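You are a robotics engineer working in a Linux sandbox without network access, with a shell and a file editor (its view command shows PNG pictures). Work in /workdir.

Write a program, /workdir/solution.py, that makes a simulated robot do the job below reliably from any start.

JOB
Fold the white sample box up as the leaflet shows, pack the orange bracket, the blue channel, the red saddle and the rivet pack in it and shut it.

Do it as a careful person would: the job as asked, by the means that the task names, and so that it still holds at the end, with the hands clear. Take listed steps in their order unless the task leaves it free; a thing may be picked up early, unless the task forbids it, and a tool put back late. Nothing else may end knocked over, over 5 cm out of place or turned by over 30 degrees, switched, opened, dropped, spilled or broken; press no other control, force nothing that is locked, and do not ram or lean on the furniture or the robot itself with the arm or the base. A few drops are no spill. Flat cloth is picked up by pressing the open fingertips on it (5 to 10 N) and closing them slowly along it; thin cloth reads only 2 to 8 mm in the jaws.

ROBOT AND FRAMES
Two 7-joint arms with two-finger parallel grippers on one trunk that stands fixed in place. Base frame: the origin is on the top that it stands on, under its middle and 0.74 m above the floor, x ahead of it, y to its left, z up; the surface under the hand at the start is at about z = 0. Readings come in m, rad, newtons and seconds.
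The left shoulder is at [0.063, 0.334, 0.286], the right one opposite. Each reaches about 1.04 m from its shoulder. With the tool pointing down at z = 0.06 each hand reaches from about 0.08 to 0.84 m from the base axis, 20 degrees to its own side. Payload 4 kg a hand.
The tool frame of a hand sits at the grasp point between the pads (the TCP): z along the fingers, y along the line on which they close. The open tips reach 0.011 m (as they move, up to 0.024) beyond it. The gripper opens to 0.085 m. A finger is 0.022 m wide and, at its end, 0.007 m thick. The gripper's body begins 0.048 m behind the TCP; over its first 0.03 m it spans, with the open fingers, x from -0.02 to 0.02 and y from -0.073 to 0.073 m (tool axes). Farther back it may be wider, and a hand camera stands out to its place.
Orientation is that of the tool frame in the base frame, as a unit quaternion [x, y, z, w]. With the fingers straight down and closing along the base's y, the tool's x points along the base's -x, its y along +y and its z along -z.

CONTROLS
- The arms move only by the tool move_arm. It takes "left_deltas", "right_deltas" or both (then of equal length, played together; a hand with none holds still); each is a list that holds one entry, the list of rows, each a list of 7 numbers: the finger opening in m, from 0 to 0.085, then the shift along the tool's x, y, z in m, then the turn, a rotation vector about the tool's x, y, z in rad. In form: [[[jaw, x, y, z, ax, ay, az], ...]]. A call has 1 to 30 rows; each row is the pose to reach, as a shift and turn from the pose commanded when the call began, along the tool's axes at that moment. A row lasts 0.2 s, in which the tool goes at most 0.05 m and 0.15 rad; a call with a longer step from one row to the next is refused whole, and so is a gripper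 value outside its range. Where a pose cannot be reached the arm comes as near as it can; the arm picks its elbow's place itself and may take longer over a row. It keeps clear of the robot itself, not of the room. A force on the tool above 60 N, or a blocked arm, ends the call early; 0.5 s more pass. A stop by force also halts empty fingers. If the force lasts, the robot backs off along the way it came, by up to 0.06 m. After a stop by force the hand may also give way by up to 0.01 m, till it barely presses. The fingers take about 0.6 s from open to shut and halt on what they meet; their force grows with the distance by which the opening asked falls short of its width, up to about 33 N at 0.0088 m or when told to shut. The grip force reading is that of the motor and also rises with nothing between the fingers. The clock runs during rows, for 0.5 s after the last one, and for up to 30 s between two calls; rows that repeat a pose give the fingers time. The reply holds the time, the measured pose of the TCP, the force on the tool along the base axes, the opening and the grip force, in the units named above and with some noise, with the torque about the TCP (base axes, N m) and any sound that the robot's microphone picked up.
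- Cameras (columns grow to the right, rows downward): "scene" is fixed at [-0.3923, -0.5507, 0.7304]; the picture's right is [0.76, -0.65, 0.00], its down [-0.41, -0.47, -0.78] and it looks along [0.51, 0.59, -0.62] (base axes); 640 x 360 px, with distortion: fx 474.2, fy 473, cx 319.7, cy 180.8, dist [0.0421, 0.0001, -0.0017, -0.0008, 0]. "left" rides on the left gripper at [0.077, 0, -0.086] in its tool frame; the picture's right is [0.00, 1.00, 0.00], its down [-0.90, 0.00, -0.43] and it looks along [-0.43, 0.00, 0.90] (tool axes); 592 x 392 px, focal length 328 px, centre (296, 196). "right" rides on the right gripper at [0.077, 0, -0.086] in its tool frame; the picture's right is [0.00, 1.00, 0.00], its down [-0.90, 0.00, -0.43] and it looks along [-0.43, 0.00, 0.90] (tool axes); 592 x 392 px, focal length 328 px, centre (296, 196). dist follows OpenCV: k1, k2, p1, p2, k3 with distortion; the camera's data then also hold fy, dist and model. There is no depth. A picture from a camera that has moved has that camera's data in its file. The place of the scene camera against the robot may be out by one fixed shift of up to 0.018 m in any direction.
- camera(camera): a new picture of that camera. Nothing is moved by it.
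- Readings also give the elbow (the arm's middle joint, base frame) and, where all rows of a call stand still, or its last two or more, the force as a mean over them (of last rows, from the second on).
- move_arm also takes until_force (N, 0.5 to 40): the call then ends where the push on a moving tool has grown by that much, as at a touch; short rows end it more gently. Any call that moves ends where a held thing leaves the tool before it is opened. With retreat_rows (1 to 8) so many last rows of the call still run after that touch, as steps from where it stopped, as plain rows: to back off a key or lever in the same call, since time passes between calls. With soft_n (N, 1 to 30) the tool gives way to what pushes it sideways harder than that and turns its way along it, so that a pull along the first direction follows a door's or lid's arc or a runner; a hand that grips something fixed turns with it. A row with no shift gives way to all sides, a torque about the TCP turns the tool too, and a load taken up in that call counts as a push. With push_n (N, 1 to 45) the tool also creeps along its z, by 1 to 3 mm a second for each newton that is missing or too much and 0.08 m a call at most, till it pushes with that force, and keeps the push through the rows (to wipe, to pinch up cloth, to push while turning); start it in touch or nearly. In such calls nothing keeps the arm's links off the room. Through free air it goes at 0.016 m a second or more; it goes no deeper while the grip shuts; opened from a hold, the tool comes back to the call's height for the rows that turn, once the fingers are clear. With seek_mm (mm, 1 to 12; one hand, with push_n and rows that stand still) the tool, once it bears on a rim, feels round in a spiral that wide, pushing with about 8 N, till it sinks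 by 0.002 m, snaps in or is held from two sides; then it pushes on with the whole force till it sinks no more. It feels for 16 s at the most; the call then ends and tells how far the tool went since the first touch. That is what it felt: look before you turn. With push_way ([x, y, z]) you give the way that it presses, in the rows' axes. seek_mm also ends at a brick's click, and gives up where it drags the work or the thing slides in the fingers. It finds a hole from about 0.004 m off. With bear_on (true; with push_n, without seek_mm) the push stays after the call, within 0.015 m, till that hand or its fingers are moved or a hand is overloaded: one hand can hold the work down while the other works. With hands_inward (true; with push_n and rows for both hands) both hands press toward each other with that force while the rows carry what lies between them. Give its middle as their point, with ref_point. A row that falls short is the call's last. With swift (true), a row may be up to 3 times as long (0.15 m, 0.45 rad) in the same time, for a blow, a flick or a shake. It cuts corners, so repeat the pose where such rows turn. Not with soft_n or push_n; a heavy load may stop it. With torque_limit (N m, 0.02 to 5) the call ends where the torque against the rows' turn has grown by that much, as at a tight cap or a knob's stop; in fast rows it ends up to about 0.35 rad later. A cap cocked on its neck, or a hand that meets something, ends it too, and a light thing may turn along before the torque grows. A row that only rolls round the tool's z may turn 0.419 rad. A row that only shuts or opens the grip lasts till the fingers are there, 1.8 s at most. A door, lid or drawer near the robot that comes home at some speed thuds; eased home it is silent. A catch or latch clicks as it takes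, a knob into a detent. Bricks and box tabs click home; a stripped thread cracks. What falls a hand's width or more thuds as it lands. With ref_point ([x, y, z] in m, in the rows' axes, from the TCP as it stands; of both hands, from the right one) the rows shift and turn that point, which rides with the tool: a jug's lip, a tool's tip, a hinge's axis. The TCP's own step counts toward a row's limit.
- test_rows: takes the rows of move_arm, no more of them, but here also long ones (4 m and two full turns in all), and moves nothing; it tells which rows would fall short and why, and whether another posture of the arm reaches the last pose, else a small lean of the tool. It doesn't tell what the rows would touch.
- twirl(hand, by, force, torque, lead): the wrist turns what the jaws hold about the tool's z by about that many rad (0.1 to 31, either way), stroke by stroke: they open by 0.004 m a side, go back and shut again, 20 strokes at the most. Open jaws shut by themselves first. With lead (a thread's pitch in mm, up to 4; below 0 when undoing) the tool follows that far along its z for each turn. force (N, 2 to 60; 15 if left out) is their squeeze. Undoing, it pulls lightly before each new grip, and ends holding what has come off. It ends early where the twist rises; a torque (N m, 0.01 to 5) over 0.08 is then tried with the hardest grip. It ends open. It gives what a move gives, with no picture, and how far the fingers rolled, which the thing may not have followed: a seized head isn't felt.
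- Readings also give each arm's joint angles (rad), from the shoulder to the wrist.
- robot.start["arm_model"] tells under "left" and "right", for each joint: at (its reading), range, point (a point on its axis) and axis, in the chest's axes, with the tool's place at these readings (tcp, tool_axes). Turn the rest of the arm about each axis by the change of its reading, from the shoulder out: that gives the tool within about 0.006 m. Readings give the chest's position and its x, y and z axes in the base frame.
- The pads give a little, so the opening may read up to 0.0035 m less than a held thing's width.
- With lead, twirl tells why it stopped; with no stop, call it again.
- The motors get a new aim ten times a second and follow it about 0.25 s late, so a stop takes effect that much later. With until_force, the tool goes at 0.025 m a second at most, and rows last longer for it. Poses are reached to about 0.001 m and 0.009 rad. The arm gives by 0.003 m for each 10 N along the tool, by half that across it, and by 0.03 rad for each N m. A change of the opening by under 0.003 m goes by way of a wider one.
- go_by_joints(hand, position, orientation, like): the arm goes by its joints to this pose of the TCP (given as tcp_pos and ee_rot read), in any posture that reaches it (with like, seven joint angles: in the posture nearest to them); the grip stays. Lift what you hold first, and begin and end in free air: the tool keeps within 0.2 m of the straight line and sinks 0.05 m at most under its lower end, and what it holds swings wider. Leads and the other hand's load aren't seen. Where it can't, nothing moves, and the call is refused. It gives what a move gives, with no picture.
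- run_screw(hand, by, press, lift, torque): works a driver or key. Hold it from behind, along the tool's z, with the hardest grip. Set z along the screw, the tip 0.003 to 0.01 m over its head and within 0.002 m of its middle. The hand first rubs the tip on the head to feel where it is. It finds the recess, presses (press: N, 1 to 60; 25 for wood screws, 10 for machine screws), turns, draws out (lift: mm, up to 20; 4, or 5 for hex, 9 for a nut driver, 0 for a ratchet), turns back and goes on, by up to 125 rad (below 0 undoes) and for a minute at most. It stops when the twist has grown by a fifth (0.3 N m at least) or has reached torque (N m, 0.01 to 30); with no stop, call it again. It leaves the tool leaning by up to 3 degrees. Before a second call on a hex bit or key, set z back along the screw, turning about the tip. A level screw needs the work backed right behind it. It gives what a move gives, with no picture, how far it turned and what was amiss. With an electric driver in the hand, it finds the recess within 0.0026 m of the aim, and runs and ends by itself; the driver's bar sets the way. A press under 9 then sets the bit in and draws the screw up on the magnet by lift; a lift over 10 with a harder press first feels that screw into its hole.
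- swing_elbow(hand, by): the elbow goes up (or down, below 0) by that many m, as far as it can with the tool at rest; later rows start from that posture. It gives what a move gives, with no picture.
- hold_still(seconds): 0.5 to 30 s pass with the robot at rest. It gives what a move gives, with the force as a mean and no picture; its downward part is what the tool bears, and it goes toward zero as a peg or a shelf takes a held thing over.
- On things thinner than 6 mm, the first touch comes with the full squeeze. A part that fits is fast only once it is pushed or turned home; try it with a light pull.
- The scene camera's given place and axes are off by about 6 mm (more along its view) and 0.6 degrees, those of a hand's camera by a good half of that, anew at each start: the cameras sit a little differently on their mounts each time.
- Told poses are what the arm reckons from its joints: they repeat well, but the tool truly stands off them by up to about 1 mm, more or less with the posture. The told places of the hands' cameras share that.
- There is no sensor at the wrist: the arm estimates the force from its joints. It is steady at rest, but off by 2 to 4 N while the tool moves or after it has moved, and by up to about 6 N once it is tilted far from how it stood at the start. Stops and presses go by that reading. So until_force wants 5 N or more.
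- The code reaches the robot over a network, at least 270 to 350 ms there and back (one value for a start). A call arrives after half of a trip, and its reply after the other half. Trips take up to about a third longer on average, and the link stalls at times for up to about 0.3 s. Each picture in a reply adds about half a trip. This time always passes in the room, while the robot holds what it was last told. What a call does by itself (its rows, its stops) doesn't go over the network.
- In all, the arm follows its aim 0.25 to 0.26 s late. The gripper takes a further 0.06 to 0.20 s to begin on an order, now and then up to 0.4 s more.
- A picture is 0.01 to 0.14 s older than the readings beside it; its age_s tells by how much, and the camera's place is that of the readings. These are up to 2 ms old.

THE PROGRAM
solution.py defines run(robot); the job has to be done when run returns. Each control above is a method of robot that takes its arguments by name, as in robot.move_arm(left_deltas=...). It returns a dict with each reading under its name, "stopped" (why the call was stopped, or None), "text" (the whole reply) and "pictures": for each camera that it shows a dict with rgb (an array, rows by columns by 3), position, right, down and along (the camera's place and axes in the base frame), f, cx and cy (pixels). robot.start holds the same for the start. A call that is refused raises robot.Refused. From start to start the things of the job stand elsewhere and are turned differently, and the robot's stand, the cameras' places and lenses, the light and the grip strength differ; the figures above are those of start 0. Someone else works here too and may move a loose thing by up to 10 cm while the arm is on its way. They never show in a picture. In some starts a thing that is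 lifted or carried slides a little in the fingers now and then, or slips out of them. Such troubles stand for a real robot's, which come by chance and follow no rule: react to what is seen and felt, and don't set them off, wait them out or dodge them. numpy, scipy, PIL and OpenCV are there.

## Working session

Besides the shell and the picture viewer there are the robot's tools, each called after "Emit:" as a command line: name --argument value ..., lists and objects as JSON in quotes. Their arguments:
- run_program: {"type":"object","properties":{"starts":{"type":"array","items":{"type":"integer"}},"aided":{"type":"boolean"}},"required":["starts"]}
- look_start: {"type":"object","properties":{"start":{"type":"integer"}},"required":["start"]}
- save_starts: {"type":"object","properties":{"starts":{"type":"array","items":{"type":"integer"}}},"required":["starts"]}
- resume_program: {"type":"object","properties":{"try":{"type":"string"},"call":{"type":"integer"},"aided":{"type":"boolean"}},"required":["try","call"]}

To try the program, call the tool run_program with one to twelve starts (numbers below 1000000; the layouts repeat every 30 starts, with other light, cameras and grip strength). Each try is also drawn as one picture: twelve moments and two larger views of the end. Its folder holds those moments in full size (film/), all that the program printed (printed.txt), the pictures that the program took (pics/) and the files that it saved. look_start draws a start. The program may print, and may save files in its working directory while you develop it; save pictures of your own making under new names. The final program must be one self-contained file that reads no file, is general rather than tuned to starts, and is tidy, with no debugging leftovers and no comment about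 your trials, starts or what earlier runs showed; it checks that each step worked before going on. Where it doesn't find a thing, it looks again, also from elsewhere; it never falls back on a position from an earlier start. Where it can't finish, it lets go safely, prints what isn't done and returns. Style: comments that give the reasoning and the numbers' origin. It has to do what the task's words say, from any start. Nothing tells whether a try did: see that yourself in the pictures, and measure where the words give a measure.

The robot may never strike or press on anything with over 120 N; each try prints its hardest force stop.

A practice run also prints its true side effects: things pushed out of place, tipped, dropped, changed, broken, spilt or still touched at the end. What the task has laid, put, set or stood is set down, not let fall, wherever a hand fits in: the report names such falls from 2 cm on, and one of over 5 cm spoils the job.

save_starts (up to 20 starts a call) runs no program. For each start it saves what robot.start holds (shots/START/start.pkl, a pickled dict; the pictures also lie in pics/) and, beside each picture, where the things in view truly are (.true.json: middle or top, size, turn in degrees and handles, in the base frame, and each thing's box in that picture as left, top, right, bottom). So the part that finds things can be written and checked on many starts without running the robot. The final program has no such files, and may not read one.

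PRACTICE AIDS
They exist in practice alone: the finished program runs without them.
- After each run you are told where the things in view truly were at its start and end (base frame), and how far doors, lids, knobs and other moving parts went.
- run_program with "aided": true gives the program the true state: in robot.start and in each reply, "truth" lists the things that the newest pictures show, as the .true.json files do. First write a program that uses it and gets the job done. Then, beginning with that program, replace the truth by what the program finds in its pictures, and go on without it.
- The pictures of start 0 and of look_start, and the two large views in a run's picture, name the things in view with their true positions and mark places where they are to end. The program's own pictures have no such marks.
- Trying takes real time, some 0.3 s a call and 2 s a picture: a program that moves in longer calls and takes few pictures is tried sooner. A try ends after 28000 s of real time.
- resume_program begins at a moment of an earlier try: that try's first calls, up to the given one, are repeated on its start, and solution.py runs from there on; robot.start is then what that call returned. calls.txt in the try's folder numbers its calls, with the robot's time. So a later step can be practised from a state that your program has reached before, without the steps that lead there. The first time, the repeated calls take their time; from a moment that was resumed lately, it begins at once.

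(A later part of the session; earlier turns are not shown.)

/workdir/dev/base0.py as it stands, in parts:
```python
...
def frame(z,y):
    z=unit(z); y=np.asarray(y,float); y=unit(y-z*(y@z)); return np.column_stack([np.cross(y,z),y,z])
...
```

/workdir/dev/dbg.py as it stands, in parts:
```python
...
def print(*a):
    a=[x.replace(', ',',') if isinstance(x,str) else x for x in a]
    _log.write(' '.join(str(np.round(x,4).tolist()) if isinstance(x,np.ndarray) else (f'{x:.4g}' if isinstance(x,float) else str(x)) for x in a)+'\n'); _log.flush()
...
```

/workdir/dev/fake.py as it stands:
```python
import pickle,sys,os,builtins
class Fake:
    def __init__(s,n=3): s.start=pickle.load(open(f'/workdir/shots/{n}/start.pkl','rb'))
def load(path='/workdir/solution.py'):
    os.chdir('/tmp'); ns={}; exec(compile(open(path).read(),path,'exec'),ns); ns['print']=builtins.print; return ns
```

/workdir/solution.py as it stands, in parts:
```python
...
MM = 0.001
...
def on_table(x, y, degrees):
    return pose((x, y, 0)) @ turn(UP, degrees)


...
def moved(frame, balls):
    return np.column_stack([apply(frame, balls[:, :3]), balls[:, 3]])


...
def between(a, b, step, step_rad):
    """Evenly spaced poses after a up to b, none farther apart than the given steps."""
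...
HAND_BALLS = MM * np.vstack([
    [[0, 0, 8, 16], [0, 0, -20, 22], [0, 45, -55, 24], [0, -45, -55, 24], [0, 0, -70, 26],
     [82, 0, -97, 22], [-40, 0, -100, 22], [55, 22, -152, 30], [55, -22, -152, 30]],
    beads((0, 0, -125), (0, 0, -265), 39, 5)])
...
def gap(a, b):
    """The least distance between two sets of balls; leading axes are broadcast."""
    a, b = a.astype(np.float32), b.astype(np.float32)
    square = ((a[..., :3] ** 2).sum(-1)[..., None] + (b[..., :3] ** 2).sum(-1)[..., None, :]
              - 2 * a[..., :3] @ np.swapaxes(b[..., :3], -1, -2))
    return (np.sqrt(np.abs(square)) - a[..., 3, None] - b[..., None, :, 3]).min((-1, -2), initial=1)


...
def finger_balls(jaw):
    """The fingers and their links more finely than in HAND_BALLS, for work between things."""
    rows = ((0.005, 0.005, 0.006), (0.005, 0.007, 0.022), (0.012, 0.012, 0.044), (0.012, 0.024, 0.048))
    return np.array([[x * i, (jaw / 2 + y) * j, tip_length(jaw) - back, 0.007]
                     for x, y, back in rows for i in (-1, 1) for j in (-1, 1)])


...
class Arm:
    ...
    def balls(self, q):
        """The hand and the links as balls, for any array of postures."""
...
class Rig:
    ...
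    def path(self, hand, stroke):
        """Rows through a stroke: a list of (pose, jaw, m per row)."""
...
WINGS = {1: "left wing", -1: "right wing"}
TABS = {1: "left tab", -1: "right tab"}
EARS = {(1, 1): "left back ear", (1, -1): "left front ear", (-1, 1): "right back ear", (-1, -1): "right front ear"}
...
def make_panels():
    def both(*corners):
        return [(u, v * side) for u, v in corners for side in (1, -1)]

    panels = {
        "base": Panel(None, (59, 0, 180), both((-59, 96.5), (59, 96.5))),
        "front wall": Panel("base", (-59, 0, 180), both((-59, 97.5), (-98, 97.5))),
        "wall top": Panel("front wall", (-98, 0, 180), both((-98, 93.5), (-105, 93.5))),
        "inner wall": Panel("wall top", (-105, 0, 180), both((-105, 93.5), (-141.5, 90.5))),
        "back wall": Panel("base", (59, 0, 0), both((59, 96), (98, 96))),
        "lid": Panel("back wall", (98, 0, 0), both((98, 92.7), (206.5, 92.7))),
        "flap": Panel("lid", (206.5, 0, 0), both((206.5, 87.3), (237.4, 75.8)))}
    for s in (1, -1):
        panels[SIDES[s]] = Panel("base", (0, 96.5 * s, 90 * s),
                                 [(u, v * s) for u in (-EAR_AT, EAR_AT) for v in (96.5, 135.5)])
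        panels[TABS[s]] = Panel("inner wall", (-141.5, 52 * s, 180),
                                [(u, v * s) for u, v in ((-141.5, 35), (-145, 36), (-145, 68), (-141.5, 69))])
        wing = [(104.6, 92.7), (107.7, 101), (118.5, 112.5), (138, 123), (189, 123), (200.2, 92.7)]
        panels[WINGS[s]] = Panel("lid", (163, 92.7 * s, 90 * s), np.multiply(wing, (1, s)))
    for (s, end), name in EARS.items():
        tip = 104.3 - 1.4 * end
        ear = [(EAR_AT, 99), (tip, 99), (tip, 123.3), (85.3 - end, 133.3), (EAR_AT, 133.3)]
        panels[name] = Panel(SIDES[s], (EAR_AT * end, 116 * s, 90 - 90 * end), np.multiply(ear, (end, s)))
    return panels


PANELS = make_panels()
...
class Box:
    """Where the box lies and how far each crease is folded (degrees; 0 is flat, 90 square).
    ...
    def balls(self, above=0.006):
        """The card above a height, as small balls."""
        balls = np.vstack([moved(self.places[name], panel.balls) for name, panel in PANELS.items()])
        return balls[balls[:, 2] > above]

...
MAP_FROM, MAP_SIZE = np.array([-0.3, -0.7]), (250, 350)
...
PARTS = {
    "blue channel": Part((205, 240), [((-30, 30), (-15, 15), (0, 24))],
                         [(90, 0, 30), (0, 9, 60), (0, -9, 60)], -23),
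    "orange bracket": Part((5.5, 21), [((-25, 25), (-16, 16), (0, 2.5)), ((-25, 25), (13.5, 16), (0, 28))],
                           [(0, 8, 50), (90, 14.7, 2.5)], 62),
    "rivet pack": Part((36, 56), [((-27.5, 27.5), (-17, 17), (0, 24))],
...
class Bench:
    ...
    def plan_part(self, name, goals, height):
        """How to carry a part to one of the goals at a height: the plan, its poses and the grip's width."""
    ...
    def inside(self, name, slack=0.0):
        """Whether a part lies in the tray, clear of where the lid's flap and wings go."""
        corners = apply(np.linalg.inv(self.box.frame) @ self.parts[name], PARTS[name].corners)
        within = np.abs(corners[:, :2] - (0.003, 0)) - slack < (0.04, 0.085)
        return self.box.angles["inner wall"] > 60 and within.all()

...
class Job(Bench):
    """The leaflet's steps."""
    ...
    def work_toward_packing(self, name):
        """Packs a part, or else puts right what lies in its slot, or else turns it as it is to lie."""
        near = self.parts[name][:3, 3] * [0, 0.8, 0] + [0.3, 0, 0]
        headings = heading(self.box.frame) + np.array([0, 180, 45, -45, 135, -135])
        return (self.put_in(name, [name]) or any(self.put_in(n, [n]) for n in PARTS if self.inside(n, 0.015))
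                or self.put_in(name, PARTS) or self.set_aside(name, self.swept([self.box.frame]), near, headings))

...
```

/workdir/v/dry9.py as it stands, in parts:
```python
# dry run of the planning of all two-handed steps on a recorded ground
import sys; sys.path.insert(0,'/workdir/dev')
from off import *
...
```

```bash
cd /workdir; cat > v/carry.py <<'EOF'
import sys,time,types; sys.path[:0]=['/workdir','/workdir/dev']
from fake import Fake
from solution import *
from multiprocessing import Pool
def one(a):
    k,(x,y)=a; rng=np.random.default_rng(k)
    job=Job(Fake(3)); ang={n:90. for n in PANELS}
    ang.update({'base':0,'left tab':0,'right tab':0,'back wall':45,'lid':1,'flap':50}); job.box=Box(on_table(0.25,0.12*(k%2),0),ang)
    y+=0.12*(k%2)
    job.ground=types.SimpleNamespace(bare=np.ones(MAP_SIZE),free=np.ones(MAP_SIZE))
    names=list(PARTS); name=names[(k//2)%4]
    job.parts={n:(job.box.frame@PARTS[n].slot if i<names.index(name) else on_table(0.1*i,-0.6,0)) for i,n in enumerate(names)}
    job.parts[name]=on_table(x,y,rng.uniform(0,360)); log=[]
    def move_part(n,goals,h):
        c=job.plan_part(n,goals,h)
        if not c: return False
        plan,run,w=c; hand=np.vstack([finger_balls(w),HAND_BALLS[2:]])
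        g=min(gap(moved(t,hand),job.box.balls(0.05)) for p,q in zip(run[1:-3],run[2:-2]) for t in between(p,q,0.01,0.1))
        job.parts[n]=run[-2]@np.linalg.inv(run[1])@job.parts[n]; log.append(f'{g/MM:.0f}'); return True
    job.move_part=move_part; t=time.time()
    for _ in range(5):
        if job.inside(name) or not job.work_toward_packing(name): break
    return f'{x},{y-0.12*(k%2):.2f} {name[:3]} {"/".join(log)} {"ok" if job.inside(name) else "FAIL"}'
P=[(x,y) for x in (0.48,0.53) for y in (-0.15,-0.08,0,0.02,0.08,0.15)]+[(x,y) for x in (0.03,0.15,0.25,0.33,0.39,0.44) for y in (-0.3,-0.22,-0.16,0.16,0.22)]
print(' | '.join(Pool(2).imap(one,enumerate(P))))
EOF
time OMP_NUM_THREADS=1 python3 v/carry.py
```

```text
0.48,-0.15 blu 15/57 ok | 0.48,-0.08 blu 7/9 ok | 0.48,0.00 ora 14/29 ok | 0.48,0.02 ora -1/26 ok | 0.48,0.08 riv -3/-4 ok | 0.48,0.15 riv 14/1 ok | 0.53,-0.15 red 15/43 ok | 0.53,-0.08 red 10/19 ok | 0.53,0.00 blu 46/57 ok | 0.53,0.02 blu 17/19 ok | 0.53,0.08 ora 13/7 ok | 0.53,0.15 ora 23/7 ok | 0.03,-0.30 riv  FAIL | 0.03,-0.22 riv 62 ok | 0.03,-0.16 red 43 ok | 0.03,0.16 red  FAIL | 0.03,0.22 blu 61 ok | 0.15,-0.30 blu 57 ok | 0.15,-0.22 ora 30 ok | 0.15,-0.16 ora 34 ok | 0.15,0.16 riv 54 ok | 0.15,0.22 riv 34 ok | 0.25,-0.30 red 37 ok | 0.25,-0.22 red 37 ok | 0.25,-0.16 blu 38 ok | 0.25,0.16 blu 39 ok | 0.25,0.22 ora 28 ok | 0.33,-0.30 ora -2 ok | 0.33,-0.22 riv 24 ok | 0.33,-0.16 riv 23 ok | 0.33,0.16 red 6 ok | 0.33,0.22 red 4 ok | 0.39,-0.30 blu 47 ok | 0.39,-0.22 blu 37 ok | 0.39,-0.16 ora 19 ok | 0.39,0.16 ora -2 ok | 0.39,0.22 riv 24 ok | 0.44,-0.30 riv 26 ok | 0.44,-0.22 red 38 ok | 0.44,-0.16 red 5/19 ok | 0.44,0.16 blu 17/57 ok | 0.44,0.22 blu 25 ok
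real	0m16.164s
user	0m28.067s
sys	0m1.764s
```

Emit:
run_program --starts '[160,165]' --aided true

```text
start 160: the program ran to its end; ended at 1575 s after 574 calls; force stops 0; side effects: none; picture: runs/095_start160/film.png
truly, at the start (base frame, m): white sample box middle [0.163, -0.055, 0.002], turned -77.0 degrees; orange bracket middle [0.139, 0.251, 0.014], turned 177.0 degrees; white sample box inside top [0.164, -0.054, 0.003], turned -77.0 degrees; blue channel middle [0.276, 0.199, 0.012], turned -124.0 degrees; red saddle middle [0.118, -0.228, 0.012], turned -111.0 degrees; rivet pack middle [0.298, 0.352, 0.012], turned 84.0 degrees; leaflet middle [0.506, -0.095, 0.133], turned -87.0 degrees; white sample box lid flap middle [0.378, -0.005, 0.002], turned to 0.0 degrees (shut 90.0, open 0.0); white sample box lid middle [0.311, -0.021, 0.002], turned to -0.0 degrees (shut 90.0, open 0.0); white sample box right lid wing middle [0.337, -0.124, 0.002], turned to 0.0 degrees (shut 90.0, open 0.0); duct tape middle [0.54, 0.47, 0.024], turned -90.0 degrees; white sample box back wall middle [0.239, -0.037, 0.002], turned to -0.0 degrees (shut 90.0, open 0.0); white sample box right back ear middle [0.264, -0.15, 0.002], turned to 0.0 degrees (shut 90.0, open 0.0); white sample box left lid wing middle [0.29, 0.083, 0.002], turned to 0.0 degrees (shut 90.0, open 0.0); white sample box left back ear middle [0.213, 0.076, 0.002], turned to 0.0 degrees (shut 90.0, open 0.0); white sample box right side middle [0.188, -0.168, 0.002], turned to 0.0 degrees (shut 90.0, open 0.0)
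truly, at the end (base frame, m): white sample box inside top [0.216, -0.08, 0.003], turned 15.0 degrees; leaflet middle [0.506, -0.095, 0.133], turned -87.0 degrees; white sample box wall top middle [0.231, -0.136, 0.041], turned to 87.0 degrees (shut 90.0, open 0.0); white sample box front wall middle [0.232, -0.139, 0.021], turned to 89.2 degrees (shut 90.0, open 0.0); white sample box lid flap middle [0.229, -0.129, 0.024], turned to 88.3 degrees (shut 90.0, open 0.0); white sample box inner wall middle [0.23, -0.133, 0.022], turned to 92.0 degrees (shut 90.0, open 0.0); white sample box right lid wing middle [0.305, -0.055, 0.026], turned to 90.0 degrees (shut 90.0, open 0.0); white sample box right side middle [0.31, -0.057, 0.021], turned to 89.5 degrees (shut 90.0, open 0.0); white sample box lid middle [0.215, -0.077, 0.04], turned to 91.5 degrees (shut 90.0, open 0.0); white sample box back wall middle [0.202, -0.025, 0.021], turned to 89.0 degrees (shut 90.0, open 0.0); white sample box left lid wing middle [0.127, -0.103, 0.026], turned to 90.6 degrees (shut 90.0, open 0.0); white sample box left side middle [0.123, -0.107, 0.021], turned to 88.9 degrees (shut 90.0, open 0.0); duct tape middle [0.54, 0.47, 0.024], turned -90.0 degrees
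truly, parts that move: white sample box lid flap turns from 90 (shut) to 0 (open) degrees: 0 at the start, 0 to 107.7 on the way, 88.3 at the end; white sample box lid turns from 90 (shut) to 0 (open) degrees: -0 at the start, -0.1 to 91.5 on the way, 91.5 at the end; white sample box right lid wing turns from 90 (shut) to 0 (open) degrees: 0 at the start, -0.1 to 158.4 on the way, 90 at the end; white sample box back wall turns from 90 (shut) to 0 (open) degrees: -0 at the start, -0.4 to 90.7 on the way, 89 at the end; white sample box right back ear turns from 90 (shut) to 0 (open) degrees: 0 at the start, -41.8 to 148.8 on the way, 89.4 at the end; white sample box left lid wing turns from 90 (shut) to 0 (open) degrees: 0 at the start, 0 to 159.2 on the way, 90.6 at the end; white sample box left back ear turns from 90 (shut) to 0 (open) degrees: 0 at the start, -42.4 to 156.6 on the way, 89.4 at the end; white sample box right side turns from 90 (shut) to 0 (open) degrees: 0 at the start, 0 to 149.6 on the way, 89.5 at the end
Broke off a try: stopped in row 17 (right hand): the held thing left the tool; the commanded pose is now the measured one
The box is folded, packed and shut.

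start 165: the program ran to its end; ended at 2264 s after 893 calls; force stops 0; side effects: none; picture: runs/095_start165/film.png
truly, at the start (base frame, m): white sample box middle [0.101, -0.171, 0.002], turned 157.0 degrees; orange bracket middle [0.415, 0.139, 0.014], turned 71.0 degrees; red saddle middle [0.176, -0.368, 0.012], turned -13.0 degrees; rivet pack middle [0.211, 0.147, 0.012], turned 24.0 degrees; leaflet middle [0.452, -0.193, 0.133], turned -76.0 degrees; duct tape middle [0.54, 0.37, 0.024], turned -90.0 degrees; white sample box left front ear middle [0.239, -0.142, 0.002], turned to 0.0 degrees (shut 90.0, open 0.0); white sample box left side middle [0.209, -0.216, 0.002], turned to 0.0 degrees (shut 90.0, open 0.0)
truly, at the end (base frame, m): white sample box inside top [0.199, -0.082, 0.003], turned 15.0 degrees; leaflet middle [0.47, -0.193, 0.133], turned -81.0 degrees; white sample box wall top middle [0.214, -0.137, 0.041], turned to 87.6 degrees (shut 90.0, open 0.0); white sample box right lid wing middle [0.288, -0.056, 0.024], turned to 89.9 degrees (shut 90.0, open 0.0); white sample box right side middle [0.293, -0.058, 0.021], turned to 89.3 degrees (shut 90.0, open 0.0); white sample box front wall middle [0.215, -0.141, 0.021], turned to 89.2 degrees (shut 90.0, open 0.0); white sample box inner wall middle [0.213, -0.134, 0.022], turned to 91.3 degrees (shut 90.0, open 0.0); white sample box lid flap middle [0.212, -0.13, 0.021], turned to 87.4 degrees (shut 90.0, open 0.0); white sample box lid middle [0.198, -0.078, 0.039], turned to 92.6 degrees (shut 90.0, open 0.0); duct tape middle [0.54, 0.37, 0.024], turned -90.0 degrees; white sample box back wall middle [0.184, -0.026, 0.021], turned to 89.5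 degrees (shut 90.0, open 0.0); white sample box left side middle [0.106, -0.108, 0.021], turned to 89.2 degrees (shut 90.0, open 0.0)
truly, parts that move: white sample box left front ear turns from 90 (shut) to 0 (open) degrees: 0 at the start, -37.1 to 148.5 on the way, 89.5 at the end; white sample box left side turns from 90 (shut) to 0 (open) degrees: 0 at the start, -0.1 to 149.4 on the way, 89.2 at the end; white sample box inner wall turns from 90 (shut) to 0 (open) degrees: 0 at the start, -0.2 to 123.6 on the way, 91.3 at the end; white sample box wall top turns from 90 (shut) to 0 (open) degrees: -0 at the start, -0.1 to 90.8 on the way, 87.6 at the end; white sample box front wall turns from 90 (shut) to 0 (open) degrees: -0 at the start, -0.1 to 90.7 on the way, 89.2 at the end; white sample box right front ear turns from 90 (shut) to 0 (open) degrees: 0 at the start, -18.5 to 148.5 on the way, 89.5 at the end; white sample box right side turns from 90 (shut) to 0 (open) degrees: 0 at the start, 0 to 142.8 on the way, 89.3 at the end; white sample box back wall turns from 90 (shut) to 0 (open) degrees: -0 at the start, -0.8 to 90.7 on the way, 89.5 at the end
The box is folded, packed and shut.
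```

```bash
cd /workdir; cp -r dev/src dev/src_096; cmp solution.py dev/lib.py && echo plain; grep -n -i -E "truth|open\(|pickle|imwrite|\.json|start [0-9]" solution.py; grep -n "print(" solution.py
```

```text
plain
287:            print("Broke off a try:", why)
1903:                print("Trouble:", why)
1916:            print("Not done:", ", ".join(name for name, _ in steps[k:]))
1919:    print("The box is folded, packed and shut.")
```

Emit:
run_program --starts '[173,174,175,176,177,178,179,180,181,182,195,202]'

```text
start 173: the program ran to its end; ended at 1793 s after 674 calls; force stops 0; side effects: none; picture: runs/096_start173/film.png
truly, at the start (base frame, m): white sample box middle [0.149, -0.059, 0.002], turned -88.0 degrees; orange bracket middle [0.2, 0.221, 0.014], turned 60.0 degrees; white sample box inside top [0.151, -0.059, 0.003], turned -88.0 degrees; blue channel middle [0.039, 0.178, 0.012], turned -31.0 degrees; red saddle middle [-0.003, -0.202, 0.012], turned 28.0 degrees; rivet pack middle [0.33, 0.161, 0.012], turned -59.0 degrees; leaflet middle [0.503, 0.05, 0.133], turned -89.0 degrees; duct tape middle [0.54, 0.47, 0.024], turned -90.0 degrees; white sample box lid flap middle [0.371, -0.052, 0.002], turned to 0.0 degrees (shut 90.0, open 0.0); white sample box right lid wing middle [0.308, -0.16, 0.002], turned to 0.0 degrees (shut 90.0, open 0.0); white sample box lid middle [0.301, -0.054, 0.002], turned to -0.0 degrees (shut 90.0, open 0.0); white sample box left lid wing middle [0.3, 0.052, 0.002], turned to 0.0 degrees (shut 90.0, open 0.0); white sample box back wall middle [0.228, -0.057, 0.002], turned to -0.0 degrees (shut 90.0, open 0.0); white sample box right back ear middle [0.231, -0.172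, 0.002], turned to 0.0 degrees (shut 90.0, open 0.0); white sample box left back ear middle [0.223, 0.059, 0.002], turned to 0.0 degrees (shut 90.0, open 0.0); white sample box right side middle [0.153, -0.176, 0.002], turned to 0.0 degrees (shut 90.0, open 0.0)
truly, at the end (base frame, m): white sample box middle [0.251, 0.0, 0.002], turned -90.0 degrees; orange bracket middle [0.256, 0.063, 0.017], turned -3.0 degrees; white sample box inside top [0.253, 0.0, 0.003], turned -90.0 degrees; blue channel middle [0.257, -0.021, 0.015], turned 0.0 degrees; red saddle middle [0.013, -0.273, 0.012], turned 25.0 degrees; rivet pack middle [0.255, 0.017, 0.015], turned -1.0 degrees; white sample box right lid wing middle [0.371, -0.092, 0.077], turned to 90.6 degrees (shut 90.0, open 0.0); white sample box left lid wing middle [0.37, 0.092, 0.077], turned to 90.6 degrees (shut 90.0, open 0.0); white sample box lid flap middle [0.416, 0.0, 0.118], turned to 51.8 degrees (shut 90.0, open 0.0); leaflet middle [0.503, 0.05, 0.133], turned -89.0 degrees; white sample box lid middle [0.378, 0.0, 0.065], turned to 0.1 degrees (shut 90.0, open 0.0); white sample box right back ear middle [0.308, -0.075, 0.021], turned to 86.8 degrees (shut 90.0, open 0.0); white sample box left back ear middle [0.307, 0.074, 0.021], turned to 89.5 degrees (shut 90.0, open 0.0); white sample box right side middle [0.252, -0.097, 0.021], turned to 89.3 degrees (shut 90.0, open 0.0); white sample box left side middle [0.251, 0.096, 0.021], turned to 88.8 degrees (shut 90.0, open 0.0); white sample box back wall middle [0.325, 0.0, 0.015], turned to 43.2 degrees (shut 90.0, open 0.0)
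truly, parts that move: white sample box lid flap turns from 90 (shut) to 0 (open) degrees: 0 at the start, 0 to 94.2 on the way, 51.8 at the end; white sample box right lid wing turns from 90 (shut) to 0 (open) degrees: 0 at the start, 0 to 160 on the way, 90.6 at the end; white sample box lid turns from 90 (shut) to 0 (open) degrees: -0 at the start, -0.1 to 1 on the way, 0.1 at the end; white sample box left lid wing turns from 90 (shut) to 0 (open) degrees: 0 at the start, 0 to 159.4 on the way, 90.6 at the end; white sample box back wall turns from 90 (shut) to 0 (open) degrees: -0 at the start, -0.4 to 90.6 on the way, 43.2 at the end; white sample box right back ear turns from 90 (shut) to 0 (open) degrees: 0 at the start, -40.2 to 154.1 on the way, 86.8 at the end; white sample box left back ear turns from 90 (shut) to 0 (open) degrees: 0 at the start, -36.3 to 158.9 on the way, 89.5 at the end; white sample box right side turns from 90 (shut) to 0 (open) degrees: 0 at the start, -0.1 to 150 on the way, 89.3 at the end
Broke off a try: the red saddle is not properly between the fingers
Broke off a try: stopped in row 8 (right hand): the held thing left the tool; the commanded pose is now the measured one
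Broke off a try: stopped in row 9 (right hand): the held thing left the tool; the commanded pose is now the measured one
Trouble: the hands cannot get at the red saddle
Trouble: the hands cannot get at the red saddle
Trouble: the hands cannot get at the red saddle
Not done: parts packed, lid shut

start 174: the program ran to its end; ended at 1437 s after 534 calls; force stops 0; side effects: none; picture: runs/096_start174/film.png
truly, at the start (base frame, m): white sample box middle [0.153, -0.07, 0.002], turned -92.0 degrees; orange bracket middle [0.356, 0.232, 0.014], turned 97.0 degrees; white sample box inside top [0.155, -0.07, 0.003], turned -92.0 degrees; red saddle middle [0.139, -0.24, 0.012], turned 133.0 degrees; rivet pack middle [0.063, 0.207, 0.012], turned -91.0 degrees; leaflet middle [0.518, -0.012, 0.133], turned -90.0 degrees; white sample box lid flap middle [0.374, -0.08, 0.002], turned to 0.0 degrees (shut 90.0, open 0.0); white sample box lid middle [0.305, -0.077, 0.002], turned to -0.0 degrees (shut 90.0, open 0.0); white sample box left lid wing middle [0.312, 0.029, 0.002], turned to 0.0 degrees (shut 90.0, open 0.0); duct tape middle [0.54, 0.47, 0.024], turned -90.0 degrees; white sample box back wall middle [0.232, -0.074, 0.002], turned to -0.0 degrees (shut 90.0, open 0.0); white sample box right lid wing middle [0.303, -0.183, 0.002], turned to 0.0 degrees (shut 90.0, open 0.0); white sample box left back ear middle [0.236, 0.042, 0.002], turned to 0.0 degrees (shut 90.0, open 0.0); white sample box right back ear middle [0.226, -0.189, 0.002], turned to 0.0 degrees (shut 90.0, open 0.0); white sample box left side middle [0.158, 0.046, 0.002], turned to 0.0 degrees (shut 90.0, open 0.0); white sample box right side middle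 [0.148, -0.186, 0.002], turned to 0.0 degrees (shut 90.0, open 0.0)
truly, at the end (base frame, m): white sample box inside top [0.219, -0.083, 0.003], turned 15.0 degrees; white sample box wall top middle [0.234, -0.139, 0.041], turned to 87.2 degrees (shut 90.0, open 0.0); white sample box front wall middle [0.235, -0.143, 0.021], turned to 89.2 degrees (shut 90.0, open 0.0); white sample box inner wall middle [0.233, -0.136, 0.022], turned to 91.8 degrees (shut 90.0, open 0.0); white sample box lid flap middle [0.232, -0.132, 0.021], turned to 87.6 degrees (shut 90.0, open 0.0); white sample box right lid wing middle [0.308, -0.059, 0.024], turned to 90.6 degrees (shut 90.0, open 0.0); white sample box right side middle [0.313, -0.06, 0.021], turned to 89.2 degrees (shut 90.0, open 0.0); white sample box lid middle [0.218, -0.08, 0.039], turned to 92.4 degrees (shut 90.0, open 0.0); leaflet middle [0.518, -0.012, 0.133], turned -90.0 degrees; white sample box right back ear middle [0.277, -0.012, 0.021], turned to 89.5 degrees (shut 90.0, open 0.0); white sample box back wall middle [0.205, -0.028, 0.021], turned to 89.6 degrees (shut 90.0, open 0.0); white sample box left lid wing middle [0.13, -0.105, 0.024], turned to 91.3 degrees (shut 90.0, open 0.0); white sample box left side middle [0.126, -0.11, 0.021], turned to 89.2 degrees (shut 90.0, open 0.0); duct tape middle [0.54, 0.47, 0.024], turned -90.0 degrees
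truly, parts that move: white sample box lid flap turns from 90 (shut) to 0 (open) degrees: 0 at the start, 0 to 109.4 on the way, 87.6 at the end; white sample box lid turns from 90 (shut) to 0 (open) degrees: -0 at the start, -0.1 to 92.4 on the way, 92.4 at the end; white sample box left lid wing turns from 90 (shut) to 0 (open) degrees: 0 at the start, -0.2 to 160.4 on the way, 91.3 at the end; white sample box back wall turns from 90 (shut) to 0 (open) degrees: -0 at the start, -0.6 to 90.7 on the way, 89.6 at the end; white sample box right lid wing turns from 90 (shut) to 0 (open) degrees: 0 at the start, 0 to 159 on the way, 90.6 at the end; white sample box left back ear turns from 90 (shut) to 0 (open) degrees: 0 at the start, -36.4 to 157 on the way, 89.5 at the end; white sample box right back ear turns from 90 (shut) to 0 (open) degrees: 0 at the start, -31.5 to 157.6 on the way, 89.5 at the end; white sample box left side turns from 90 (shut) to 0 (open) degrees: 0 at the start, 0 to 148.4 on the way, 89.2 at the end
Broke off a try: the red saddle is not properly between the fingers
The box is folded, packed and shut.

start 175: the program ran to its end; ended at 1553 s after 532 calls; force stops 0; side effects: none; picture: runs/096_start175/film.png
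truly, at the start (base frame, m): white sample box middle [0.123, 0.075, 0.002], turned -87.0 degrees; orange bracket middle [0.357, 0.292, 0.014], turned -89.0 degrees; blue channel middle [0.231, 0.394, 0.012], turned -112.0 degrees; red saddle middle [0.089, -0.187, 0.012], turned 126.0 degrees; rivet pack middle [0.222, 0.293, 0.012], turned -109.0 degrees; duct tape middle [0.54, 0.57, 0.024], turned -90.0 degrees; leaflet middle [0.513, 0.169, 0.133], turned -92.0 degrees; white sample box lid flap middle [0.344, 0.089, 0.002], turned to 0.0 degrees (shut 90.0, open 0.0); white sample box lid middle [0.275, 0.085, 0.002], turned to -0.0 degrees (shut 90.0, open 0.0); white sample box right lid wing middle [0.284, -0.021, 0.002], turned to 0.0 degrees (shut 90.0, open 0.0); white sample box left lid wing middle [0.271, 0.191, 0.002], turned to 0.0 degrees (shut 90.0, open 0.0); white sample box back wall middle [0.202, 0.08, 0.002], turned to -0.0 degrees (shut 90.0, open 0.0); white sample box right back ear middle [0.208, -0.035, 0.002], turned to 0.0 degrees (shut 90.0, open 0.0); white sample box right side middle [0.13, -0.041, 0.002], turned to 0.0 degrees (shut 90.0, open 0.0); white sample box left side middle [0.116, 0.191, 0.002], turned to 0.0 degrees (shut 90.0, open 0.0)
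truly, at the end (base frame, m): white sample box inside top [0.219, -0.083, 0.003], turned 15.0 degrees; leaflet middle [0.513, 0.169, 0.133], turned -92.0 degrees; white sample box wall top middle [0.234, -0.139, 0.041], turned to 87.8 degrees (shut 90.0, open 0.0); white sample box front wall middle [0.235, -0.142, 0.021], turned to 89.2 degrees (shut 90.0, open 0.0); white sample box inner wall middle [0.233, -0.135, 0.022], turned to 91.2 degrees (shut 90.0, open 0.0); white sample box lid flap middle [0.232, -0.132, 0.021], turned to 87.5 degrees (shut 90.0, open 0.0); white sample box right lid wing middle [0.308, -0.058, 0.024], turned to 90.5 degrees (shut 90.0, open 0.0); white sample box right side middle [0.313, -0.06, 0.021], turned to 89.4 degrees (shut 90.0, open 0.0); white sample box lid middle [0.218, -0.08, 0.039], turned to 92.5 degrees (shut 90.0, open 0.0); white sample box back wall middle [0.205, -0.027, 0.021], turned to 89.5 degrees (shut 90.0, open 0.0); white sample box left lid wing middle [0.13, -0.105, 0.024], turned to 90.7 degrees (shut 90.0, open 0.0); white sample box left side middle [0.126, -0.109, 0.021], turned to 89.2 degrees (shut 90.0, open 0.0)
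truly, parts that move: white sample box lid flap turns from 90 (shut) to 0 (open) degrees: 0 at the start, 0 to 109.1 on the way, 87.5 at the end; white sample box lid turns from 90 (shut) to 0 (open) degrees: -0 at the start, -0.1 to 92.5 on the way, 92.5 at the end; white sample box right lid wing turns from 90 (shut) to 0 (open) degrees: 0 at the start, -0.1 to 158.6 on the way, 90.5 at the end; white sample box left lid wing turns from 90 (shut) to 0 (open) degrees: 0 at the start, 0 to 159.1 on the way, 90.7 at the end; white sample box back wall turns from 90 (shut) to 0 (open) degrees: -0 at the start, -0.6 to 90.7 on the way, 89.5 at the end; white sample box right back ear turns from 90 (shut) to 0 (open) degrees: 0 at the start, -42.5 to 151 on the way, 89.5 at the end; white sample box right side turns from 90 (shut) to 0 (open) degrees: 0 at the start, 0 to 150.8 on the way, 89.4 at the end; white sample box left side turns from 90 (shut) to 0 (open) degrees: 0 at the start, 0 to 147.9 on the way, 89.2 at the end
Broke off a try: the inner wall slipped off the fingers
The box is folded, packed and shut.

start 176: the program ran to its end; ended at 1415 s after 531 calls; force stops 0; side effects: none; picture: runs/096_start176/film.png
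truly, at the start (base frame, m): white sample box middle [0.2, 0.111, 0.002], turned 99.0 degrees; orange bracket middle [0.14, -0.119, 0.014], turned -83.0 degrees; white sample box inside top [0.198, 0.111, 0.003], turned 99.0 degrees; blue channel middle [0.035, -0.215, 0.012], turned 18.0 degrees; rivet pack middle [0.019, -0.102, 0.012], turned 72.0 degrees; white sample box left front ear middle [0.297, 0.009, 0.002], turned to 0.0 degrees (shut 90.0, open 0.0); white sample box left side middle [0.219, -0.004, 0.002], turned to 0.0 degrees (shut 90.0, open 0.0); white sample box inner wall middle [0.323, 0.13, 0.002], turned to 0.0 degrees (shut 90.0, open 0.0); white sample box wall top middle [0.301, 0.127, 0.002], turned to -0.0 degrees (shut 90.0, open 0.0); white sample box front wall middle [0.278, 0.123, 0.002], turned to -0.0 degrees (shut 90.0, open 0.0); white sample box left back ear middle [0.141, -0.016, 0.002], turned to 0.0 degrees (shut 90.0, open 0.0); white sample box right front ear middle [0.261, 0.238, 0.002], turned to 0.0 degrees (shut 90.0, open 0.0); white sample box back wall middle [0.122, 0.098, 0.002], turned to -0.0 degrees (shut 90.0, open 0.0); white sample box left lid wing middle [0.064, -0.018, 0.002], turned to 0.0 degrees (shut 90.0, open 0.0)
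truly, at the end (base frame, m): white sample box inside top [0.219, -0.082, 0.003], turned 15.0 degrees; white sample box wall top middle [0.234, -0.137, 0.041], turned to 88.0 degrees (shut 90.0, open 0.0); white sample box front wall middle [0.235, -0.14, 0.021], turned to 89.2 degrees (shut 90.0, open 0.0); white sample box inner wall middle [0.233, -0.134, 0.022], turned to 90.9 degrees (shut 90.0, open 0.0); white sample box lid flap middle [0.232, -0.13, 0.022], turned to 87.7 degrees (shut 90.0, open 0.0); white sample box right lid wing middle [0.308, -0.056, 0.025], turned to 90.4 degrees (shut 90.0, open 0.0); white sample box right side middle [0.313, -0.058, 0.021], turned to 89.4 degrees (shut 90.0, open 0.0); white sample box lid middle [0.218, -0.078, 0.039], turned to 92.3 degrees (shut 90.0, open 0.0); white sample box back wall middle [0.204, -0.026, 0.021], turned to 89.4 degrees (shut 90.0, open 0.0); white sample box left side middle [0.126, -0.108, 0.021], turned to 89.1 degrees (shut 90.0, open 0.0)
truly, parts that move: white sample box left front ear turns from 90 (shut) to 0 (open) degrees: 0 at the start, -33.9 to 148.7 on the way, 89.5 at the end; white sample box left side turns from 90 (shut) to 0 (open) degrees: 0 at the start, 0 to 147.7 on the way, 89.1 at the end; white sample box inner wall turns from 90 (shut) to 0 (open) degrees: 0 at the start, -1.4 to 109.7 on the way, 90.9 at the end; white sample box wall top turns from 90 (shut) to 0 (open) degrees: -0 at the start, -0 to 90.2 on the way, 88 at the end; white sample box front wall turns from 90 (shut) to 0 (open) degrees: -0 at the start, -0.1 to 90.6 on the way, 89.2 at the end; white sample box left back ear turns from 90 (shut) to 0 (open) degrees: 0 at the start, -33.9 to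 154.9 on the way, 89.4 at the end; white sample box right front ear turns from 90 (shut) to 0 (open) degrees: 0 at the start, -35.2 to 155.3 on the way, 89.5 at the end; white sample box back wall turns from 90 (shut) to 0 (open) degrees: -0 at the start, -0.3 to 90.7 on the way, 89.4 at the end
Broke off a try: stopped in row 17 (right hand): the held thing left the tool; the commanded pose is now the measured one
The box is folded, packed and shut.

start 177: the program ran to its end; ended at 1887 s after 624 calls; force stops 0; side effects: none; picture: runs/096_start177/film.png
truly, at the start (base frame, m): white sample box middle [0.137, -0.097, 0.002], turned -83.0 degrees; white sample box inside top [0.138, -0.097, 0.003], turned -83.0 degrees; blue channel middle [0.212, 0.181, 0.012], turned 109.0 degrees; red saddle middle [0.171, -0.338, 0.012], turned 178.0 degrees; rivet pack middle [0.177, 0.108, 0.012], turned 14.0 degrees; leaflet middle [0.501, -0.024, 0.133], turned -96.0 degrees; white sample box right lid wing middle [0.304, -0.182, 0.002], turned to 0.0 degrees (shut 90.0, open 0.0); white sample box lid flap middle [0.356, -0.068, 0.002], turned to 0.0 degrees (shut 90.0, open 0.0); white sample box lid middle [0.288, -0.077, 0.002], turned to -0.0 degrees (shut 90.0, open 0.0); white sample box right back ear middle [0.229, -0.202, 0.002], turned to 0.0 degrees (shut 90.0, open 0.0); white sample box left lid wing middle [0.276, 0.028, 0.002], turned to 0.0 degrees (shut 90.0, open 0.0); duct tape middle [0.54, 0.37, 0.024], turned -90.0 degrees; white sample box back wall middle [0.215, -0.087, 0.002], turned to -0.0 degrees (shut 90.0, open 0.0); white sample box left back ear middle [0.199, 0.028, 0.002], turned to 0.0 degrees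 (shut 90.0, open 0.0); white sample box right side middle [0.152, -0.212, 0.002], turned to 0.0 degrees (shut 90.0, open 0.0)
truly, at the end (base frame, m): white sample box inside top [0.219, -0.083, 0.003], turned 15.0 degrees; white sample box wall top middle [0.233, -0.138, 0.041], turned to 87.3 degrees (shut 90.0, open 0.0); leaflet middle [0.501, -0.024, 0.133], turned -96.0 degrees; white sample box front wall middle [0.234, -0.142, 0.021], turned to 89.2 degrees (shut 90.0, open 0.0); white sample box inner wall middle [0.232, -0.135, 0.022], turned to 91.7 degrees (shut 90.0, open 0.0); white sample box lid flap middle [0.232, -0.131, 0.02], turned to 87.5 degrees (shut 90.0, open 0.0); white sample box right lid wing middle [0.307, -0.057, 0.024], turned to 90.1 degrees (shut 90.0, open 0.0); white sample box right side middle [0.312, -0.059, 0.021], turned to 89.3 degrees (shut 90.0, open 0.0); white sample box lid middle [0.218, -0.079, 0.038], turned to 92.6 degrees (shut 90.0, open 0.0); white sample box back wall middle [0.204, -0.027, 0.021], turned to 90.0 degrees (shut 90.0, open 0.0); duct tape middle [0.54, 0.37, 0.024], turned -90.0 degrees; white sample box left lid wing middle [0.129, -0.105, 0.024], turned to 90.8 degrees (shut 90.0, open 0.0); white sample box left side middle [0.126, -0.109, 0.021], turned to 89.3 degrees (shut 90.0, open 0.0)
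truly, parts that move: white sample box right lid wing turns from 90 (shut) to 0 (open) degrees: 0 at the start, -0.1 to 158.2 on the way, 90.1 at the end; white sample box lid flap turns from 90 (shut) to 0 (open) degrees: 0 at the start, 0 to 106.9 on the way, 87.5 at the end; white sample box lid turns from 90 (shut) to 0 (open) degrees: -0 at the start, -0.2 to 92.6 on the way, 92.6 at the end; white sample box right back ear turns from 90 (shut) to 0 (open) degrees: 0 at the start, -38.2 to 150.9 on the way, 89.5 at the end; white sample box left lid wing turns from 90 (shut) to 0 (open) degrees: 0 at the start, 0 to 159.5 on the way, 90.8 at the end; white sample box back wall turns from 90 (shut) to 0 (open) degrees: -0 at the start, -0.5 to 90.7 on the way, 90 at the end; white sample box left back ear turns from 90 (shut) to 0 (open) degrees: 0 at the start, -42.2 to 156.5 on the way, 89.5 at the end; white sample box right side turns from 90 (shut) to 0 (open) degrees: 0 at the start, 0 to 149.6 on the way, 89.3 at the end
The box is folded, packed and shut.

start 178: the program ran to its end; ended at 2065 s after 713 calls; force stops 0; side effects: none; picture: runs/096_start178/film.png
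truly, at the start (base frame, m): white sample box middle [0.168, 0.119, 0.002], turned 101.0 degrees; white sample box inside top [0.166, 0.118, 0.003], turned 101.0 degrees; blue channel middle [0.194, -0.077, 0.012], turned 142.0 degrees; red saddle middle [0.155, 0.316, 0.012], turned 87.0 degrees; rivet pack middle [0.065, -0.177, 0.012], turned 23.0 degrees; white sample box left front ear middle [0.269, 0.02, 0.002], turned to 0.0 degrees (shut 90.0, open 0.0); white sample box inner wall middle [0.289, 0.143, 0.002], turned to 0.0 degrees (shut 90.0, open 0.0); white sample box right front ear middle [0.224, 0.248, 0.002], turned to 0.0 degrees (shut 90.0, open 0.0); white sample box wall top middle [0.267, 0.138, 0.002], turned to -0.0 degrees (shut 90.0, open 0.0); white sample box front wall middle [0.245, 0.134, 0.002], turned to -0.0 degrees (shut 90.0, open 0.0); white sample box left side middle [0.19, 0.005, 0.002], turned to 0.0 degrees (shut 90.0, open 0.0)
truly, at the end (base frame, m): white sample box inside top [0.219, -0.082, 0.003], turned 15.0 degrees; white sample box wall top middle [0.234, -0.138, 0.041], turned to 89.9 degrees (shut 90.0, open 0.0); white sample box front wall middle [0.235, -0.141, 0.021], turned to 89.2 degrees (shut 90.0, open 0.0); white sample box inner wall middle [0.233, -0.134, 0.021], turned to 89.1 degrees (shut 90.0, open 0.0); white sample box lid flap middle [0.232, -0.131, 0.021], turned to 87.8 degrees (shut 90.0, open 0.0); white sample box right lid wing middle [0.307, -0.057, 0.024], turned to 91.0 degrees (shut 90.0, open 0.0); white sample box right side middle [0.313, -0.059, 0.021], turned to 89.2 degrees (shut 90.0, open 0.0); white sample box lid middle [0.218, -0.079, 0.038], turned to 92.3 degrees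 (shut 90.0, open 0.0); white sample box back wall middle [0.204, -0.027, 0.021], turned to 90.0 degrees (shut 90.0, open 0.0); white sample box left side middle [0.126, -0.109, 0.021], turned to 89.2 degrees (shut 90.0, open 0.0)
truly, parts that move: white sample box left front ear turns from 90 (shut) to 0 (open) degrees: 0 at the start, -39.1 to 155.9 on the way, 89.5 at the end; white sample box inner wall turns from 90 (shut) to 0 (open) degrees: 0 at the start, -0.8 to 105.2 on the way, 89.1 at the end; white sample box right front ear turns from 90 (shut) to 0 (open) degrees: 0 at the start, -40.4 to 155.5 on the way, 89.5 at the end; white sample box wall top turns from 90 (shut) to 0 (open) degrees: -0 at the start, -1.1 to 92.5 on the way, 89.9 at the end; white sample box front wall turns from 90 (shut) to 0 (open) degrees: -0 at the start, -0 to 90.6 on the way, 89.2 at the end; white sample box left side turns from 90 (shut) to 0 (open) degrees: 0 at the start, 0 to 148.5 on the way, 89.2 at the end; white sample box back wall turns from 90 (shut) to 0 (open) degrees: -0 at the start, -0.1 to 90.7 on the way, 90 at the end; white sample box lid turns from 90 (shut) to 0 (open) degrees: -0 at the start, -0.1 to 92.3 on the way, 92.3 at the end
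Trouble: the inner wall's tabs do not lock
The box is folded, packed and shut.

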